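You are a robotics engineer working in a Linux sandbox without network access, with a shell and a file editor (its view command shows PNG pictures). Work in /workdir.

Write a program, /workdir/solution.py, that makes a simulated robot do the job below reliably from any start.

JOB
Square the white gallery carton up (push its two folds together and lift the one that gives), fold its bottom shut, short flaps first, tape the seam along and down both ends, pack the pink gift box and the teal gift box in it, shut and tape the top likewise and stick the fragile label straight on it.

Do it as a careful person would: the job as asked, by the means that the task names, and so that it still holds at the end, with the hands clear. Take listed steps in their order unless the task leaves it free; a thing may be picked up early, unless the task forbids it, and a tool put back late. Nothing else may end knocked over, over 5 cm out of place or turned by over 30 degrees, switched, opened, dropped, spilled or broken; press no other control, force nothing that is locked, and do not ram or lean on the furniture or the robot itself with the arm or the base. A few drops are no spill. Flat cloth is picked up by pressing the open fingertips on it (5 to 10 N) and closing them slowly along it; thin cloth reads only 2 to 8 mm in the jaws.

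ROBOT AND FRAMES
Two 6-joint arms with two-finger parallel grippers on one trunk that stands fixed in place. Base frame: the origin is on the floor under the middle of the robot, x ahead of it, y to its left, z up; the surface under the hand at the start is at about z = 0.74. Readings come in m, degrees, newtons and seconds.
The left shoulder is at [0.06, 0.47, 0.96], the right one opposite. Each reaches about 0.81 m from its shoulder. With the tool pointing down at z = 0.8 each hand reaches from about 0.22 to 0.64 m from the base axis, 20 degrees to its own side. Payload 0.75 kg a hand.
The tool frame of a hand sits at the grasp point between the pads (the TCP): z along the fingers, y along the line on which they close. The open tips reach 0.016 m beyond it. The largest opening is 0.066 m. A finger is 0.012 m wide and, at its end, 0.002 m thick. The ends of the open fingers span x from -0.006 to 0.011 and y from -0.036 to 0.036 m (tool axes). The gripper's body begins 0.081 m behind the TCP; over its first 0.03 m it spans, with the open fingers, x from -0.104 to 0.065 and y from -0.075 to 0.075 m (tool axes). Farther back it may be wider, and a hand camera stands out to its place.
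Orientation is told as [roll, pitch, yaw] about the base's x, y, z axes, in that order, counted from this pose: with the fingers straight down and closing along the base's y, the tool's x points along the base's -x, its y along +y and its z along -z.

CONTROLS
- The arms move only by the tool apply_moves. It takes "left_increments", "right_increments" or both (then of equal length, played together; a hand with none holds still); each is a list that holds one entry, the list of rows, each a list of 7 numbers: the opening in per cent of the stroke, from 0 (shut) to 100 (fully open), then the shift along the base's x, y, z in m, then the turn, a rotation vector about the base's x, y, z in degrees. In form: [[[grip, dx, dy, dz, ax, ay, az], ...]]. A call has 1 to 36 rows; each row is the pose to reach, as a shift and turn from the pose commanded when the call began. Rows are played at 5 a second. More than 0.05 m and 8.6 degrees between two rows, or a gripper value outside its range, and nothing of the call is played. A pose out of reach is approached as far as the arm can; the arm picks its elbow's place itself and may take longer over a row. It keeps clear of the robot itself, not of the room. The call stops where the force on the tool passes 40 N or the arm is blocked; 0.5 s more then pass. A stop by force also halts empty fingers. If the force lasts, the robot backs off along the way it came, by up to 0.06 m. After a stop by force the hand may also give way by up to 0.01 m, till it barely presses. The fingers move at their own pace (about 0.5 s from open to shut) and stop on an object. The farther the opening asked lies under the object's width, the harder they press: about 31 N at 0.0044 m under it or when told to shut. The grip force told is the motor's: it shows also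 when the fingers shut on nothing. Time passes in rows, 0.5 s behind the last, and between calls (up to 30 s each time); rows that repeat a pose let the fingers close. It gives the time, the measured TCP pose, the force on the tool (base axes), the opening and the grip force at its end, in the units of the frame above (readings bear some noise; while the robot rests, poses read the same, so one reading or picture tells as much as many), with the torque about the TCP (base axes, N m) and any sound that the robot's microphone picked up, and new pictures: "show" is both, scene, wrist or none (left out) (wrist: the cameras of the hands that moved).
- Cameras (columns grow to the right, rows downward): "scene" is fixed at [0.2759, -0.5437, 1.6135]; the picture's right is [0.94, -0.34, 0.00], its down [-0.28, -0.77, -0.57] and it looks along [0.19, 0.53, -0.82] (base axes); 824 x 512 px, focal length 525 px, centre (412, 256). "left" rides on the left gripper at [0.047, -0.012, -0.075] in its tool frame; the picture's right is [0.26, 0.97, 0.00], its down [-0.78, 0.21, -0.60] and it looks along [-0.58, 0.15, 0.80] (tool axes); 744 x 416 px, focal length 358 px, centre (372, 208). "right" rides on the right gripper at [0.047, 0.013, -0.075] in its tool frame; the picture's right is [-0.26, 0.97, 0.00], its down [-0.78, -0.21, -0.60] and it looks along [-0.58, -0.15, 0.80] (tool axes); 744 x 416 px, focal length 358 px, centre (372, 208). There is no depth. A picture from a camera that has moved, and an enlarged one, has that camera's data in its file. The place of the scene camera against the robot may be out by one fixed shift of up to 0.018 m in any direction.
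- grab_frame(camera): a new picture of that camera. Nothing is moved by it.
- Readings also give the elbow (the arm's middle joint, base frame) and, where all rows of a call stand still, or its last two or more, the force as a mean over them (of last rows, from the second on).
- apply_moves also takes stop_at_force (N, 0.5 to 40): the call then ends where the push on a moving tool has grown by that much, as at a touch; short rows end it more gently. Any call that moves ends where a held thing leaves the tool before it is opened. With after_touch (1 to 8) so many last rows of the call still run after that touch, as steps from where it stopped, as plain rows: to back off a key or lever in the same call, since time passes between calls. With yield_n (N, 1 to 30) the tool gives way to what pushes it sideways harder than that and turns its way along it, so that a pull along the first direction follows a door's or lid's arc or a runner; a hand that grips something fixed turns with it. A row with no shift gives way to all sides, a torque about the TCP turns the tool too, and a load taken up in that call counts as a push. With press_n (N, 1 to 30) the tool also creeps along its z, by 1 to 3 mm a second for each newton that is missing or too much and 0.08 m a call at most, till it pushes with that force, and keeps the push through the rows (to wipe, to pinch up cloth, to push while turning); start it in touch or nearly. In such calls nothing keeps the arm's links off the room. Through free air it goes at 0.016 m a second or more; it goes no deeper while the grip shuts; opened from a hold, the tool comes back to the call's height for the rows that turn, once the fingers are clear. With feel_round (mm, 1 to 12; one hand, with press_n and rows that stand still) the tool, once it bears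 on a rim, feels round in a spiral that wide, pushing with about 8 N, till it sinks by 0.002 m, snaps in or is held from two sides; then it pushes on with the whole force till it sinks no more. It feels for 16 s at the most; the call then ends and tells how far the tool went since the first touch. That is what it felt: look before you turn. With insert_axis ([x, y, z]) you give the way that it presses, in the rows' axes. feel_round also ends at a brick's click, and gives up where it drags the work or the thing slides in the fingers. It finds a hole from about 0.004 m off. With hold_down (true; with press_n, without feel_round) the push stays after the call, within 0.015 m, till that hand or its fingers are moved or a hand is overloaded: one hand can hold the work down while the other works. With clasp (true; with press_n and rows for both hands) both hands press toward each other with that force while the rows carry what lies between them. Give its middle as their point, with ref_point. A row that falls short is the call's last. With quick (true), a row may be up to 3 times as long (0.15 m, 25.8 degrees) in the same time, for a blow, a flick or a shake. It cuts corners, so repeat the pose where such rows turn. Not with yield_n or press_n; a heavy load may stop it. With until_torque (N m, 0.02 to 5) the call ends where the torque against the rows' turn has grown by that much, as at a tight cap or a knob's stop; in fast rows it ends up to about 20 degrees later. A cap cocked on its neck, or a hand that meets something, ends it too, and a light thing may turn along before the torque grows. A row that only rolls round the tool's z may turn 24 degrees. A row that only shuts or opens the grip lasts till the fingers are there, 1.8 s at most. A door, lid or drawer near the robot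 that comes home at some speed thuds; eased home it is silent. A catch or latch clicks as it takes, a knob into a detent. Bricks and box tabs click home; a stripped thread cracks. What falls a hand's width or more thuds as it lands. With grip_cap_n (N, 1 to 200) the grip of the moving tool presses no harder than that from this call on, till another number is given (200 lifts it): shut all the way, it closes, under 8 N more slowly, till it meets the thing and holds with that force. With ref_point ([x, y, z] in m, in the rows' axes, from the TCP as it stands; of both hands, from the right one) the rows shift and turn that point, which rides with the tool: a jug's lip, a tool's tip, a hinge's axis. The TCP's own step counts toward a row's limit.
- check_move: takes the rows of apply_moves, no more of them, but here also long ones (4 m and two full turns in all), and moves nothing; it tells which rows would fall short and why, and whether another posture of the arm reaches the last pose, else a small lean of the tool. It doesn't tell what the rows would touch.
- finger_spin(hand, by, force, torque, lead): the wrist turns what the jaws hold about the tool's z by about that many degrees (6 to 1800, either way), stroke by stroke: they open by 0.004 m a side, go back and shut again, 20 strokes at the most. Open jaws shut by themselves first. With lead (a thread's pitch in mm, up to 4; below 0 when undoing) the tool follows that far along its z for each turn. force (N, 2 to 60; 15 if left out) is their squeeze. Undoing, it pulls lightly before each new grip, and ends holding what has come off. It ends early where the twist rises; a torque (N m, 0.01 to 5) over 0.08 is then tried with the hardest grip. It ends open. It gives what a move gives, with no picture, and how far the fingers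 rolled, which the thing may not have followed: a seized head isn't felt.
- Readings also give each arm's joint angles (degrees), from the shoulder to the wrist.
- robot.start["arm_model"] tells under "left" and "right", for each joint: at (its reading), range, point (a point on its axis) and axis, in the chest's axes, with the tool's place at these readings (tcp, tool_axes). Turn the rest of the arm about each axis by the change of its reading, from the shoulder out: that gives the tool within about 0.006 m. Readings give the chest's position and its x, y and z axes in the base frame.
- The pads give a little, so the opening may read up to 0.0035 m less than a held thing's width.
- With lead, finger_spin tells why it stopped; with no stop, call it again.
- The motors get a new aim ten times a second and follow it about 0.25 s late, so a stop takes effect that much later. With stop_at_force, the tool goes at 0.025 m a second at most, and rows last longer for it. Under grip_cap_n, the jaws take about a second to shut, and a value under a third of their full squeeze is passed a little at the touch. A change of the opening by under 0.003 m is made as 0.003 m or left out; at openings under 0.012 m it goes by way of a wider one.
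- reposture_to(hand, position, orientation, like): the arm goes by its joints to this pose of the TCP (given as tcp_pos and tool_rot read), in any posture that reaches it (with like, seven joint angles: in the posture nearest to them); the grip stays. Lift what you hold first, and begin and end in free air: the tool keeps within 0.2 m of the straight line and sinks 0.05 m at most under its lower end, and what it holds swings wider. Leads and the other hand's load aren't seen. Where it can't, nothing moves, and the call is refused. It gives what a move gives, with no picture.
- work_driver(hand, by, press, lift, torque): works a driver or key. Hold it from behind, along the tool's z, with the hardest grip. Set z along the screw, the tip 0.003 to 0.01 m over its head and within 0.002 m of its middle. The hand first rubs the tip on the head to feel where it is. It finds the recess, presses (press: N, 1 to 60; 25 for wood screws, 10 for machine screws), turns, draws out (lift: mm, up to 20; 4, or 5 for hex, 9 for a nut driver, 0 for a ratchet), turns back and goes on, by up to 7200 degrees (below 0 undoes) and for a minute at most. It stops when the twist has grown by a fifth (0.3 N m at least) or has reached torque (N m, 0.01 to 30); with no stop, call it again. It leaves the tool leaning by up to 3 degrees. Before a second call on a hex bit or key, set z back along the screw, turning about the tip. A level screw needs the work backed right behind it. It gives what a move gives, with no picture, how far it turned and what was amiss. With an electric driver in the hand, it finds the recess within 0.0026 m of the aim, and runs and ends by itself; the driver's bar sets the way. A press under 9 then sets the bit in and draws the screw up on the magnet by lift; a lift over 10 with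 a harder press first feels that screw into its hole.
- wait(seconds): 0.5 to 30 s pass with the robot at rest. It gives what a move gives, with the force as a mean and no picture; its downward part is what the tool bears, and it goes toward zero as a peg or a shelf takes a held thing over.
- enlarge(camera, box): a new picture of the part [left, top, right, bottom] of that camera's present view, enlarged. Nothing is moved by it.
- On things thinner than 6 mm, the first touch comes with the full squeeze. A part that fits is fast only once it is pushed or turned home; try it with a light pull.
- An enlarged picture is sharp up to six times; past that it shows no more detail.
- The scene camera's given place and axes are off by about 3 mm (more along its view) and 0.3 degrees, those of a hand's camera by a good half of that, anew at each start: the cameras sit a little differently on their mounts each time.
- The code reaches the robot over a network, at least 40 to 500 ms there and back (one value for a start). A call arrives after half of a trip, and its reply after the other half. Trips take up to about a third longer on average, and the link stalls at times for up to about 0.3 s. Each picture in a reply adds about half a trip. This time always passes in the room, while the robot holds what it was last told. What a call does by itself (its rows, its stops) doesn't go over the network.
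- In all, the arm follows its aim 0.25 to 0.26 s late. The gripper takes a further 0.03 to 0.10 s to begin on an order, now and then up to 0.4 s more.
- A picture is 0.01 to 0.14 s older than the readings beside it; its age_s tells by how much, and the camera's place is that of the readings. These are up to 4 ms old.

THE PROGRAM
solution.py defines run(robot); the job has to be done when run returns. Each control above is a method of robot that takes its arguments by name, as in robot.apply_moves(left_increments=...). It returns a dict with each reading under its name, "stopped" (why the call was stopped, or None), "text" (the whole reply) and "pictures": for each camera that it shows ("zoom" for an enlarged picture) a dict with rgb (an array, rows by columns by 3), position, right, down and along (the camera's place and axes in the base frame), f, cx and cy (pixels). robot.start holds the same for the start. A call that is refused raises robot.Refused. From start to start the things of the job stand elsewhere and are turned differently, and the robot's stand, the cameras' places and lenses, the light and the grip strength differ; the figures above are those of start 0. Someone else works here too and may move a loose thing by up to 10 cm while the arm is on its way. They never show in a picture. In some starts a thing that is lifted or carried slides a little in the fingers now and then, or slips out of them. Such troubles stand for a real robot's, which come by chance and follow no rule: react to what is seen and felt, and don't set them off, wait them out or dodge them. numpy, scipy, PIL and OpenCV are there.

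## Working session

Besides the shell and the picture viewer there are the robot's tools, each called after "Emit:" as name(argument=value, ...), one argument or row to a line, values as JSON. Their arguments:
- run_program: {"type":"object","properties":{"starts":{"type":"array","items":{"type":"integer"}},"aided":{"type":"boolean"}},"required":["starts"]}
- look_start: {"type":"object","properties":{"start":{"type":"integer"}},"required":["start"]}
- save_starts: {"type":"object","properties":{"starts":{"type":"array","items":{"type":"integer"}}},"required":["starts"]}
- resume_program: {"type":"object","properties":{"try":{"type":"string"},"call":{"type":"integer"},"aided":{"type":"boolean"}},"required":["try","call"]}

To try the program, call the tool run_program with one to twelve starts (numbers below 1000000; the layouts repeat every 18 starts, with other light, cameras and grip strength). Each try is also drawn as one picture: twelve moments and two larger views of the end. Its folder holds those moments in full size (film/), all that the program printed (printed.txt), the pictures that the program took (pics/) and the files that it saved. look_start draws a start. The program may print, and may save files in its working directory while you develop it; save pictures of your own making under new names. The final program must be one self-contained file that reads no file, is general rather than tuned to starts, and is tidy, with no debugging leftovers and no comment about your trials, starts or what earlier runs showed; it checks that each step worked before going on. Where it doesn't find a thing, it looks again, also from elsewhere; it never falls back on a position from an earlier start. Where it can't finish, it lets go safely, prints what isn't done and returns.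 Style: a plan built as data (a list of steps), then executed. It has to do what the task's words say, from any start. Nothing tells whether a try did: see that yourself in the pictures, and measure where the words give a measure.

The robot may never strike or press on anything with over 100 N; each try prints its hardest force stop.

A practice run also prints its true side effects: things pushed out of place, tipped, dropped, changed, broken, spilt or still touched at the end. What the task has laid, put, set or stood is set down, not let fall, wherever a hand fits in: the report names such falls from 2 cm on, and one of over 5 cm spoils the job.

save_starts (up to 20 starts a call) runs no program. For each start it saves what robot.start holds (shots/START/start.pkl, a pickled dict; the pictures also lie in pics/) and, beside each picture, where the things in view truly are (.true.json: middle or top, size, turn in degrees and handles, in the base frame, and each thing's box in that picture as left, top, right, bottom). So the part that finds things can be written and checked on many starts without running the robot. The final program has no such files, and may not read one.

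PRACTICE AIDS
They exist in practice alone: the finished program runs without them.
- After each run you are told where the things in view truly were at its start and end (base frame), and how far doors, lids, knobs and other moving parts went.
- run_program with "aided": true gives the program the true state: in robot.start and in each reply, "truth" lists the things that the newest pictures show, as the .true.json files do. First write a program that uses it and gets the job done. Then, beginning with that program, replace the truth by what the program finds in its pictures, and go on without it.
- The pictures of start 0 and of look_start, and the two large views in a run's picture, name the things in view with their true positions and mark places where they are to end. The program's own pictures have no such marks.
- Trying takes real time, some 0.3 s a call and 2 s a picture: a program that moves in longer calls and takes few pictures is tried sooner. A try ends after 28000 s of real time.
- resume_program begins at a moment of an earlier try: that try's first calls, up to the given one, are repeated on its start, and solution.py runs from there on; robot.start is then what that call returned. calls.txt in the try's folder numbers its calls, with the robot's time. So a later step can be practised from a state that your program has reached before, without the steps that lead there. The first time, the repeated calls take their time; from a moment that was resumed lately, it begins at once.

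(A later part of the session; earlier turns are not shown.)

```bash
cd /workdir; cat src/h_sight.py src/i_eyes.py; cat dev/dev3.py dev/mk dev/x1.py dev/lib.py
```

```text
# ------------------------------------------------- fitting shapes to pictures

STEPS = 24    # samples on either side of an edge


class Outline:
    """The edges of a thing that one view shows: pixels, normals, and on which side the thing lies."""

    def __init__(self, view, thing):
        points, ways = thing.edges()
        body, eye = thing.body(), view.frame.p
        index = np.nonzero(view.shows(points))[0]
        index = index[~body.grown(-0.0003).hide(eye, points[index])]
        along = view.project(points[index] + 0.001 * ways[index]) - view.project(points[index])
        scale = view.f / view.frame.local(points[index])[:, 2]
        clear = np.linalg.norm(along, axis=1) > 0.00025 * scale
        self.view, self.index, self.scale = view, index[clear], scale[clear]
        self.points, self.along = points[self.index], unit(along[clear])
        self.pixels, self.normals = view.project(self.points), self.along[:, ::-1] * vec(1, -1)
        aside = self.normals * (0.0007 * self.scale)[:, None]
        behind, ahead = (body.hide(eye, eye + view.rays(self.pixels + s * aside), 9) for s in (-1, 1))
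        self.side = behind * 1.0 - ahead

    def offsets(self, points, frame=None):
        """How far across its edge each point of another pose of the thing appears, in metres."""
        return ((self.view.project(points[self.index], frame) - self.pixels) * self.normals).sum(1) / self.scale

    def profiles(self, colour, reach):
        """Across each edge: how much the picture looks like an edge there, and like the thing's border."""
        across = np.linspace(-reach, reach, 2 * STEPS + 1) * self.scale[:, None]
        lines = self.pixels[:, None] + across[..., None] * self.normals[:, None]
        gap = np.maximum(0.8, 1.5 * reach / STEPS * self.scale)[:, None, None] * self.normals[:, None]
        run = (0.0012 * self.scale)[:, None, None] * self.along[:, None]
        change = sum(self.view.tint(lines + gap + k * run) - self.view.tint(lines - gap + k * run) for k in (-1, 0, 1))
        strength = np.linalg.norm(change * vec(1, 1.5, 1.5), axis=-1) / 3
        like = sum(self.view.likeness(colour, lines - k * gap) - self.view.likeness(colour, lines + k * gap)
                   for k in (0.5, 1.5, 3)) / 3
        seen = self.view.within(lines)
        return seen * strength / (strength + 0.15), seen * like * self.side[:, None]


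def climb(profiles, slopes, start, reach):
    """The change of parameters, in spreads, that lays the edges best on their profiles."""
    random, n = np.random.default_rng(0), len(start)
    slopes = (slopes * STEPS / reach).astype(np.float32)
    rows = np.arange(len(profiles), dtype=np.float32)
    profiles = profiles.astype(np.float32)

    def score(changes):
        columns = STEPS + changes.astype(np.float32) @ slopes.T
        values = cv2.remap(profiles, columns, np.broadcast_to(rows, columns.shape).copy(), cv2.INTER_LINEAR,
                           borderValue=0.1)
        return values.sum(1) - ((start + changes) ** 2).sum(1)

    moving = np.maximum((np.abs(slopes) > 0.2 * np.abs(slopes).max(0)).mean(0), 0.02) ** -0.5
    metric = (slopes * moving).T @ (slopes * moving) / len(slopes) / (0.35 * STEPS) ** 2 + np.eye(n)
    spread = np.linalg.inv(metric)
    best, cover = np.zeros(n), spread
    for _ in range(12):
        changes = random.multivariate_normal(best, cover, 300)
        elite = changes[np.argsort(-score(changes))[:30]]
        cover = 0.3 * cover + 0.7 * (elite - best).T @ (elite - best) / len(elite) * 0.7
        best = elite.mean(0)
    for size in (2.0, 0.3):
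        for k in range(n):
            changes = best + np.outer(np.linspace(-size, size, 41), np.eye(n)[k]) / np.sqrt(metric[k, k])
            best = changes[np.argmax(score(changes))]
    return best


def fit(build, spread, views, reaches=(0.024, 0.009, 0.004)):
    """Fits build(parameters) to the views. Gives the thing, its outlines, and the share of its
    border that the pictures bear out."""
    spread = np.asarray(spread, float)
    p = np.zeros(len(spread))
    for reach in reaches:
        thing = build(p * spread)
        outlines = [o for o in (Outline(view, thing) for view in views) if len(o.index)]
        if sum(np.abs(o.side).sum() for o in outlines) < 8:
            return thing, [], 0.0
        nudged = [build((p + 0.01 * e) * spread).edges()[0] for e in np.eye(len(p))]
        slopes = np.concatenate([np.column_stack([o.offsets(points) / 0.01 for points in nudged]) for o in outlines])
        p = p + climb(np.concatenate([sum(o.profiles(thing.colour, reach)) for o in outlines]), slopes, p, reach)
    thing = build(p * spread)
    outlines = [o for o in (Outline(view, thing) for view in views) if len(o.index)]
    for o in outlines:
        edge, border = (profile[:, STEPS - 2:STEPS + 3].max(1) for profile in o.profiles(thing.colour, 0.012))
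        o.sharp, o.borne = edge > 0.4, border > 0.25
    return thing, outlines, sum(o.borne.sum() for o in outlines) / max(8, sum(np.abs(o.side).sum() for o in outlines))


def locate(thing, views, shifts, turns):
    """Shifts and turns the thing on the table to where the colours fit its border best."""
    best = -np.inf, thing
    for turn in turns:
        turned, score, count = thing.moved(0, 0, turn), np.zeros(len(shifts)), np.zeros(len(shifts))
        for view in views:
            eye = view.frame.p
            points, ways = turned.edges()
            aside = unit(np.cross(ways, points - eye))
            behind, ahead = (turned.body().hide(eye, points + s * 0.0007 * aside, 9) for s in (-1, 1))
            border = np.nonzero(behind != ahead)[0]
            border = border[np.linspace(0, len(border) - 1, 60).astype(int)]
            outward = aside[border] * np.where(behind[border], 0.007, -0.007)[:, None]
            inner, outer = (view.project(points[border] + s * outward + shifts[:, None]) for s in (-1, 1))
            seen = view.within(inner) & view.within(outer)
            score += (seen * (view.likeness(thing.colour, inner) - view.likeness(thing.colour, outer))).sum(1)
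            count += seen.sum(1)
        score /= np.maximum(count, 60)
        k = np.argmax(score)
        if score[k] > best[0]:
            best = score[k], thing.moved(*shifts[k, :2], turn)
    return best[1]


def grid(xs, ys, step):
    x, y = np.meshgrid(np.arange(xs[0], xs[1] + 1e-6, step), np.arange(ys[0], ys[1] + 1e-6, step))
    return np.column_stack([x.ravel(), y.ravel(), np.zeros(x.size)])


# ----------------------------------------------------------------- looking

RESTS = [vec(waist, lean, elbow, 0, 180 - lean - elbow, 0) for lean, elbow in ((-15, 125), (-25, 105))
         for waist in range(-50, 71, 20)]
ERROR_SPREAD = np.r_[[1, 1, 1, 3, 3, 4], [4] * 3, [2] * 3, [0.2] * 3]
SCENE_SPREAD = np.r_[[10] * 3, [0.4] * 3]
SURE = 0.7    # the share of a thing's border that has to be borne out


def looking(h, point, yaw, pitch, roll, distance):
    """The tool frame from which the hand's camera sees the point clear of the fingers."""
    gaze = unit(vec(-0.66, 0.1 if h == 'left' else -0.1, 0.75))
    return placed(point, aimed(yaw, pitch, roll), CAMERA_PLACE[h] + distance * gaze)


class Eyes(Mover):
    """Takes pictures, and keeps the things' places and the robot's own errors up to date."""

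    def __init__(self, robot):
        super().__init__(robot)
        self.casts = {}

    def own_boxes(self, h, q=None):
        return arm_boxes(self.arms[h], self.q(h) if q is None else q, self.tool(h))

    def picture(self, camera, name=None, points=None):
        """A view for finding the named thing; the scene camera's is enlarged round the points."""
        picture = None
        if camera == 'scene' and points is not None:
            pixels, size = self.overview.project(points), np.array(self.overview.rgb.shape[1::-1])
            middle, half = (pixels.min(0) + pixels.max(0)) / 2, np.ptp(pixels, axis=0) / 2 + 0.05 * self.overview.f
            half = np.minimum(max(half / size) * size, size / 2)
            middle = np.clip(middle, half, size - half)
            box = np.r_[middle - half, middle + half].astype(int).tolist()
            picture = self.call('enlarge', camera='scene', box=box)['pictures']['zoom']
        view = self.view(camera, picture)
        parts = [thing.boxes() for other_name, thing in self.things.items() if other_name not in (name, 'clutter')]
        for h in HANDS:
            if h == camera:
                parts.append(finger_boxes(self.width(h)).at(self.pose(h)))
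            else:
                parts.append(arm_boxes(self.arms[h], self.q(h), hand_boxes(self.width(h))).grown(0.003))
        view.blockers, view.cast = Boxes.join(parts), self.casts.get(camera, np.zeros(3))
        return view

    def clear_view(self, points, hands=HANDS):
        """Takes out of the scene camera's way whichever of these arms hides the points."""
        points = points[::max(1, len(points) // 150)]
        for h in hands:
            def hidden(q):
                return self.own_boxes(h, q).grown(0.01).hide(self.overview.frame.p, points).mean()
            if hidden(self.goal[h]) > 0.06:
                self.rest(h, hidden)

    def rest(self, h, cost=lambda q: 0):
        rests = np.array(RESTS)
        free = rests[arm_boxes(self.arms[h], rests, self.tool(h)).gaps(self.surroundings(h), 0.04) > 0.03]
        if not len(free):
            raise Trouble(f'there is no place for the {h} arm to wait')
        self.travel(h, min(free, key=lambda q: cost(q) + abs(q[0] - min(self.goal[h][0], 30)) / 3000))

    def lookouts(self, h, point, distances, flattest):
        """Joint angles from which the hand's camera sees the point, the handiest first."""
        def a_look(*option):
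            return [looking(h, point, *option)]
        options = [(yaw, pitch, roll, distance) for distance in distances for roll in (0, 60, -60, 120, -120, 180)
                   for pitch in (0, -20, 25, 50) for yaw in range(-90, 91, 30)]
        options = [o for o in options if unit(a_look(*o)[0](CAMERA_PLACE[h]) - point)[2] >= cosd(flattest)]
        ranking = self.choose(h, a_look, options, skip=0, keep=len(options))
        return [q[0] for score, _, q, _ in ranking if score > 0.6 * ranking[0][0]]

    def look(self, h, name, point, distance=0.26, rank=0):
        """Moves the hand to where its camera sees the point, and takes a picture."""
        postures = self.lookouts(h, point, [distance], 45)
        self.travel(h, postures[min(3 * rank, len(postures) - 1)], STROKE if self.loads[h] is None else None)
        self.call('wait', seconds=0.5)
        return self.picture(h, name)

    def sight(self, view, carton, spread, reaches):
        """The outline of the flat carton in a view whose camera may be out by this much, or None."""
        middle = carton.frame.p + grid((-0.08, 0.08), (-0.12, 0.12), 0.01)
        middle = middle[view.shows(middle)]
        if len(middle) < 30:
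            return None
        view.cast = view.cast + np.median(view.tint(view.project(middle)[None])[0], 0) * vec(0, 1, 1)
        _, outlines, borne = fit(lambda p: carton.at(carton.frame.turned(spin(p[:3]), view.frame.p) + p[3:]),
                                 np.repeat(spread, 3), [view], reaches)
        return outlines[0] if borne > SURE else None

    def adjust(self, carton, outlines):
        """Finds the errors of arms and cameras, and the carton's place, that explain its outlines."""
        spread = np.r_[ERROR_SPREAD, ERROR_SPREAD, SCENE_SPREAD, 0.02, 0.02, 3]
        points = carton.frame.local(carton.edges()[0])

        def parts(x):
            x = x * spread
            return {'left': x[:15], 'right': x[15:30], None: x[30:36]}, carton.moved(*x[36:])

        def misses(x):
            errors, moved = parts(x)
            offsets = [o.offsets(moved.frame(points), o.view.camera(errors[o.view.arm and o.view.arm.name]))[o.sharp]
                       * np.sqrt(20 / o.sharp.sum()) / 0.0004 for o in outlines]
            return np.concatenate(offsets + [x])

        solution = least_squares(misses, np.zeros(len(spread)), loss='soft_l1', f_scale=3)
        errors, moved = parts(solution.x)
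        for h in HANDS:
            self.arms[h].errors = errors[h]
        self.scene_errors = errors[None]
        self.overview.frame = self.overview.camera(self.scene_errors)
        return moved

    def calibrate(self):
        """Looks at the flat carton from all sides with all cameras. Tells whether it lay still meanwhile."""
        carton, outlines = self.things['carton'], []

        def from_above():
            self.clear_view(carton.edges()[0])
            return self.sight(self.picture('scene', 'carton', carton.edges()[0]), carton, (0.4, 0.012), (0.03, 0.012, 0.005))

        first = from_above()
        for h in HANDS:
            postures = np.array(self.lookouts(h, carton.frame.p + Y * 0.05 * self.arms[h].side, (0.3, 0.23, 0.38), 58))
            visited, good = [], []
            while len(good) < 6 and len(visited) < 12:
                apart = np.min([np.linalg.norm((postures - q) * vec(2, 1.5, 1.5, 1, 1.5, 0.8), axis=1)
                                for q in visited], axis=0) if visited else -np.arange(len(postures))
                visited.append(postures[np.argmax(apart)])
                self.travel(h, visited[-1], STROKE)
                self.call('wait', seconds=0.6)
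                outline = self.sight(self.picture(h, 'carton'), carton, (4, 0.008), (0.07, 0.03, 0.012, 0.005, 0.003))
                if outline is not None:
                    good.append(outline)
            if len(good) < 5:
                return False
            self.casts[h] = np.median([o.view.cast for o in good], 0)
            outlines += good
            self.rest(h)
        last = from_above()
        if first is None or last is None:
            return False
        common, i, j = np.intersect1d(first.index, last.index, return_indices=True)
        if np.median(np.linalg.norm(first.points[i] - last.points[j], axis=1)) > 0.004:
            return False
        self.casts['scene'] = last.view.cast
        self.things['carton'] = self.adjust(carton, outlines + [first, last])
        return True

    def find_flat_carton(self):
        table = grid((0.3, 0.7), (-0.45, 0.35), 0.02) + Z * TABLE_TOP
        self.clear_view(table)
        view = self.picture('scene', 'carton')
        table = table[view.shows(table)]
        wood = np.median(view.tint(view.project(table)[None])[0], 0)
        view.cast = self.casts['scene'] = view.cast + (wood - vec(0, 0.33, 0.04)) * vec(0, 1, 1)
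        rough = locate(flat_carton(0.47, -0.1), [view], grid((-0.2, 0.2), (-0.35, 0.35), 0.008), range(-30, 31, 5))
        carton, _, borne = fit(lambda p: rough.moved(*p), (0.01, 0.01, 4), [view])
        if borne < 0.5:
            raise Trouble('the flat carton was not found')
        self.things['carton'] = carton
        behind = np.arange(carton.frame.p[0] + 0.15, 0.95, 0.005)
        strips = np.stack(np.broadcast_arrays(behind[:, None], carton.frame.p[1] + np.linspace(-0.2, 0.2, 41), TABLE_TOP), -1)
        white = view.likeness('white', view.project(strips)).mean(1) > 0.25
        self.things.setdefault('board', Thing(Frame(vec(behind[np.argmax(np.r_[white[:-1], True])], 0, TABLE_TOP)), BOARD_SHAPE))


import os, glob, pickle, builtins, time
def print(*a):
    with open('log.txt','a') as f: f.write(' '.join(str(x) for x in a)+'\n')
np.set_printoptions(suppress=True,linewidth=200)
class _P(pickle.Pickler):
    def reducer_override(s,o):
        if isinstance(o,type) and globals().get(o.__name__) is o and o.__module__ not in('builtins',) and not o.__module__.startswith(('numpy','scipy')): return eval,(f'__import__("builtins")._G["{o.__name__}"]',)
        return NotImplemented
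builtins._G=globals()
def _get(s): d={k:v for k,v in s.__dict__.items() if k!='tints'}; d['rgb']=cv2.imencode('.jpg',s.rgb,[cv2.IMWRITE_JPEG_QUALITY,97,cv2.IMWRITE_JPEG_SAMPLING_FACTOR,cv2.IMWRITE_JPEG_SAMPLING_FACTOR_444])[1]; return d
def _set(s,d): s.__dict__.update(d); s.rgb=cv2.imdecode(d['rgb'],1)
View.__getstate__=_get; View.__setstate__=_set
def dump(o,path):
    os.makedirs(os.path.dirname(path),exist_ok=True)
    with open(path,'wb') as f: _P(f).dump(o)
def mm(v): return (np.asarray(v)*1000).round().astype(int)
_Base=globals().get('Job',Eyes)
class Dev(_Base):
    def __init__(s,robot):
        super().__init__(robot); s.n=0; s.truth={}; s.t0=time.time(); s.dry=type(robot).__name__=='R'
        if globals().get('RESUME'):
            d=pickle.load(open(glob.glob(f'/workdir/runs/{RESUME[0]}*')[0]+f'/st/{RESUME[1]}.pkl','rb')); d.pop('dry',0); d.pop('t0',0); s.__dict__.update(d)
        s.note(robot.start)
    def note(s,r):
        for t in r.get('truth') or []: s.truth[t['name'].replace('white gallery ','')]={**t,'n':s.n}
    def save(s):
        if s.dry: return
        d={k:v for k,v in s.__dict__.items() if k!='robot'}; d['reading']={k:v for k,v in s.reading.items() if k!='pictures'}; dump(d,f'st/{s.n}.pkl')
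    def call(s,name,**k):
        r=super().call(name,**k); s.n+=1; s.note(r)
        extra=[l for l in r.get('text','').split('\n') if l and not l.startswith(('time','left_','right_','chest','left joints','right joints','stopped in','stops so far'))]
        if extra and name not in('grab_frame','enlarge'): print('  TEXT',s.n,str(extra)[:150])
        if r.get('stopped'): print('  STOP',s.n,r['stopped'][:110])
        return r
    def picture(s,camera,name=None,points=None):
        v=super().picture(camera,name,points)
        if not s.dry: dump(dict(view=v,name=name,camera=camera,truth=s.truth,things=s.things,pose={h:s.pose(h) for h in HANDS}),f'v/{s.n:04}.pkl')
        return v
    def st(s,*hs):
        for h in hs or HANDS:
            print(f"  [{s.n}] t={s.reading['time']:.0f} {h[0]} p{s.pose(h).p.round(4)} e{mm(s.pose(h).p-s.aim(h).p)} F{s.force(h)} w{s.width(h)} g{s.reading[h+'_gripper_force']}")
def why(g,h,frames,opening,ignore=(),skip=2):
    "prints what limits a path"
    tool=g.tool(h,opening,skip)
    parts={'trunk':TRUNK,'table':TABLE,**{n:t.boxes() for n,t in g.things.items() if n not in ignore}}
    if other(h) not in ignore: parts['other']=arm_boxes(g.arms[other(h)],g.goal[other(h)],g.tool(other(h)))
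    for q in g.arms[h].solve(frames):
        print(' leeway',leeway(q).round().tolist(),'q4',q[:,4].round().tolist(),'q2min',q[:,2].min().round())
        if np.isfinite(q).all() and leeway(q).min()>-10:
            b=arm_boxes(g.arms[h],q,tool)
            for n,p in parts.items():
                d=b.gaps(p,0.02)
                if d.min()<0.015: print('   ',n,(d*1000).round().tolist())
def run(robot):
    g=Dev(robot)
    try: experiment(g)
    except Trouble as e:
        import traceback; print('TROUBLE',e,[f'{f.name}:{f.lineno}' for f in traceback.extract_tb(e.__traceback__)][1:])
    g.save(); print('end call',g.n,'real',round(time.time()-g.t0),'cpu',round(time.process_time()))
#!/bin/bash
# mk file [try call] : builds solution.py with the dev layer
cd /workdir; cat src/[a-y]_*.py dev/dev3.py > solution.py
if [ -n "$2" ]; then echo "RESUME=('$2',$3)" >> solution.py; fi
cat $1 >> solution.py; python3 -m py_compile solution.py && echo built
def experiment(g):
    for h in HANDS: g.repose(h,g.q(h))
    g.overview=g.view('scene',g.robot.start['pictures']['scene'])
    g.things['clutter']=Thing(Frame(Z*TABLE_TOP),CLUTTER_SHAPE)
    g.find_flat_carton(); print('board',g.things['board'].frame.p,g.things['carton'].wall(90).p)
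    for k in range(2):
        if g.calibrate(): break
        print('again'); g.find_flat_carton()
    C=g.things['carton']; print(g.n,'carton',mm(C.wall(270).p-g.truth['carton back wall']['centre']),heading(C.frame.R[:,0]).round(2),g.truth['carton back wall'].get('yaw'))
    for h in HANDS: print(h,g.arms[h].errors.round(1))
    print(g.scene_errors.round(1)); g.save()
    P=C.frame.p+vec(0.03,-0.35,0.02)
    g.look('right','gun',P,0.36); g.look('right','gun',P,0.26,1); g.rest('right')
    P=C.frame.p+vec(0.0,0.33,0.02); pts=P+grid((-0.17,0.2),(-0.1,0.1),0.02)
    g.look('left','pink',P,0.36); g.clear_view(pts); g.picture('scene','pink',pts)
    print({k:(t['centre'],t['yaw']) for k,t in g.truth.items() if 'carton ' not in k})
"loads the sources for offline use"
import glob,pickle,builtins,json,sys,os,time
for _f in sorted(glob.glob('/workdir/src/[a-y]_*.py')): exec(compile(open(_f).read(),_f,'exec'))
_print=print
if os.path.exists('/workdir/dev/dev3.py'): exec(open('/workdir/dev/dev3.py').read()); print=_print
np.set_printoptions(suppress=True,linewidth=200)
def rundir(run): return glob.glob(f'/workdir/runs/{run}*')[0]
def state(run,n): return pickle.load(open(rundir(run)+f'/st/{n}.pkl','rb'))
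from PIL import Image
def loadpic(path):
    p=json.load(open(path[:-4]+'.json')); p['rgb']=np.array(Image.open(path).convert('RGB')); return p
def shot_truth(s):
    T={}
    for x in sorted(glob.glob(f'/workdir/shots/{s}/pics/*.true.json')):
        d=json.load(open(x))
        for t in (d if isinstance(d,list) else d.get('things',d)): T[t['name'].replace('white gallery ','')]=t
    return T
def plan_view(v,F,xr,yr,res=0.0005,grid=0.02):
    xs=np.arange(xr[0],xr[1],res); ys=np.arange(yr[1],yr[0],-res); P=F(np.stack([*np.meshgrid(xs,ys),np.zeros((len(ys),len(xs)))],-1))
    im=cv2.remap(v.rgb,v.project(P).astype(np.float32),None,cv2.INTER_LINEAR)
    if grid:
        for x in np.arange(np.ceil(xr[0]/grid),xr[1]/grid)*grid:
            u=int(round((x-xr[0])/res)); im[::3,min(u,len(xs)-1)]=(0,255,255); cv2.putText(im,f'{x*1000:.0f}',(u+1,10),0,0.35,(0,0,255))
        for y in np.arange(np.ceil(yr[0]/grid),yr[1]/grid)*grid:
            u=int(round((yr[1]-y)/res)); im[min(u,len(ys)-1),::3]=(0,255,255); cv2.putText(im,f'{y*1000:.0f}',(1,u-2),0,0.35,(0,0,255))
    return im
def overlay(v,thing,k=1.0,box=None):
    o=Outline(v,thing); im=cv2.resize(v.rgb,None,fx=k,fy=k,interpolation=cv2.INTER_AREA if k<1 else cv2.INTER_CUBIC)
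    for u,s in zip((o.pixels+0.5)*k-0.5,o.side): cv2.circle(im,tuple(int(round(x*8)) for x in u),8,(255,0,0) if s else (0,0,255),-1,cv2.LINE_AA,3)
    if box and len(o.pixels): a=np.maximum(o.pixels.min(0)*k-15,0).astype(int); b=(o.pixels.max(0)*k+15).astype(int); im=im[a[1]:b[1],a[0]:b[0]]
    return im
def show(ims,cols=1,name='m'):
    h=max(i.shape[0] for i in ims); w=max(i.shape[1] for i in ims); rows=-(-len(ims)//cols); M=np.zeros((rows*h,cols*w,3),np.uint8)
    for k,i in enumerate(ims): M[k//cols*h:k//cols*h+i.shape[0],k%cols*w:k%cols*w+i.shape[1]]=i if i.ndim==3 else i[...,None]
    Image.fromarray(M).save(f'/workdir/pics/{name}.png')
def saved(run,cam=None,name=None):
    "the saved pictures of a run"
    for f in sorted(glob.glob(rundir(run)+'/v/*.pkl')):
        d=pickle.load(open(f,'rb')); d['n']=int(f[-8:-4])
        if cam in (None,d['camera']) and name in (None,d['name']): yield d
```

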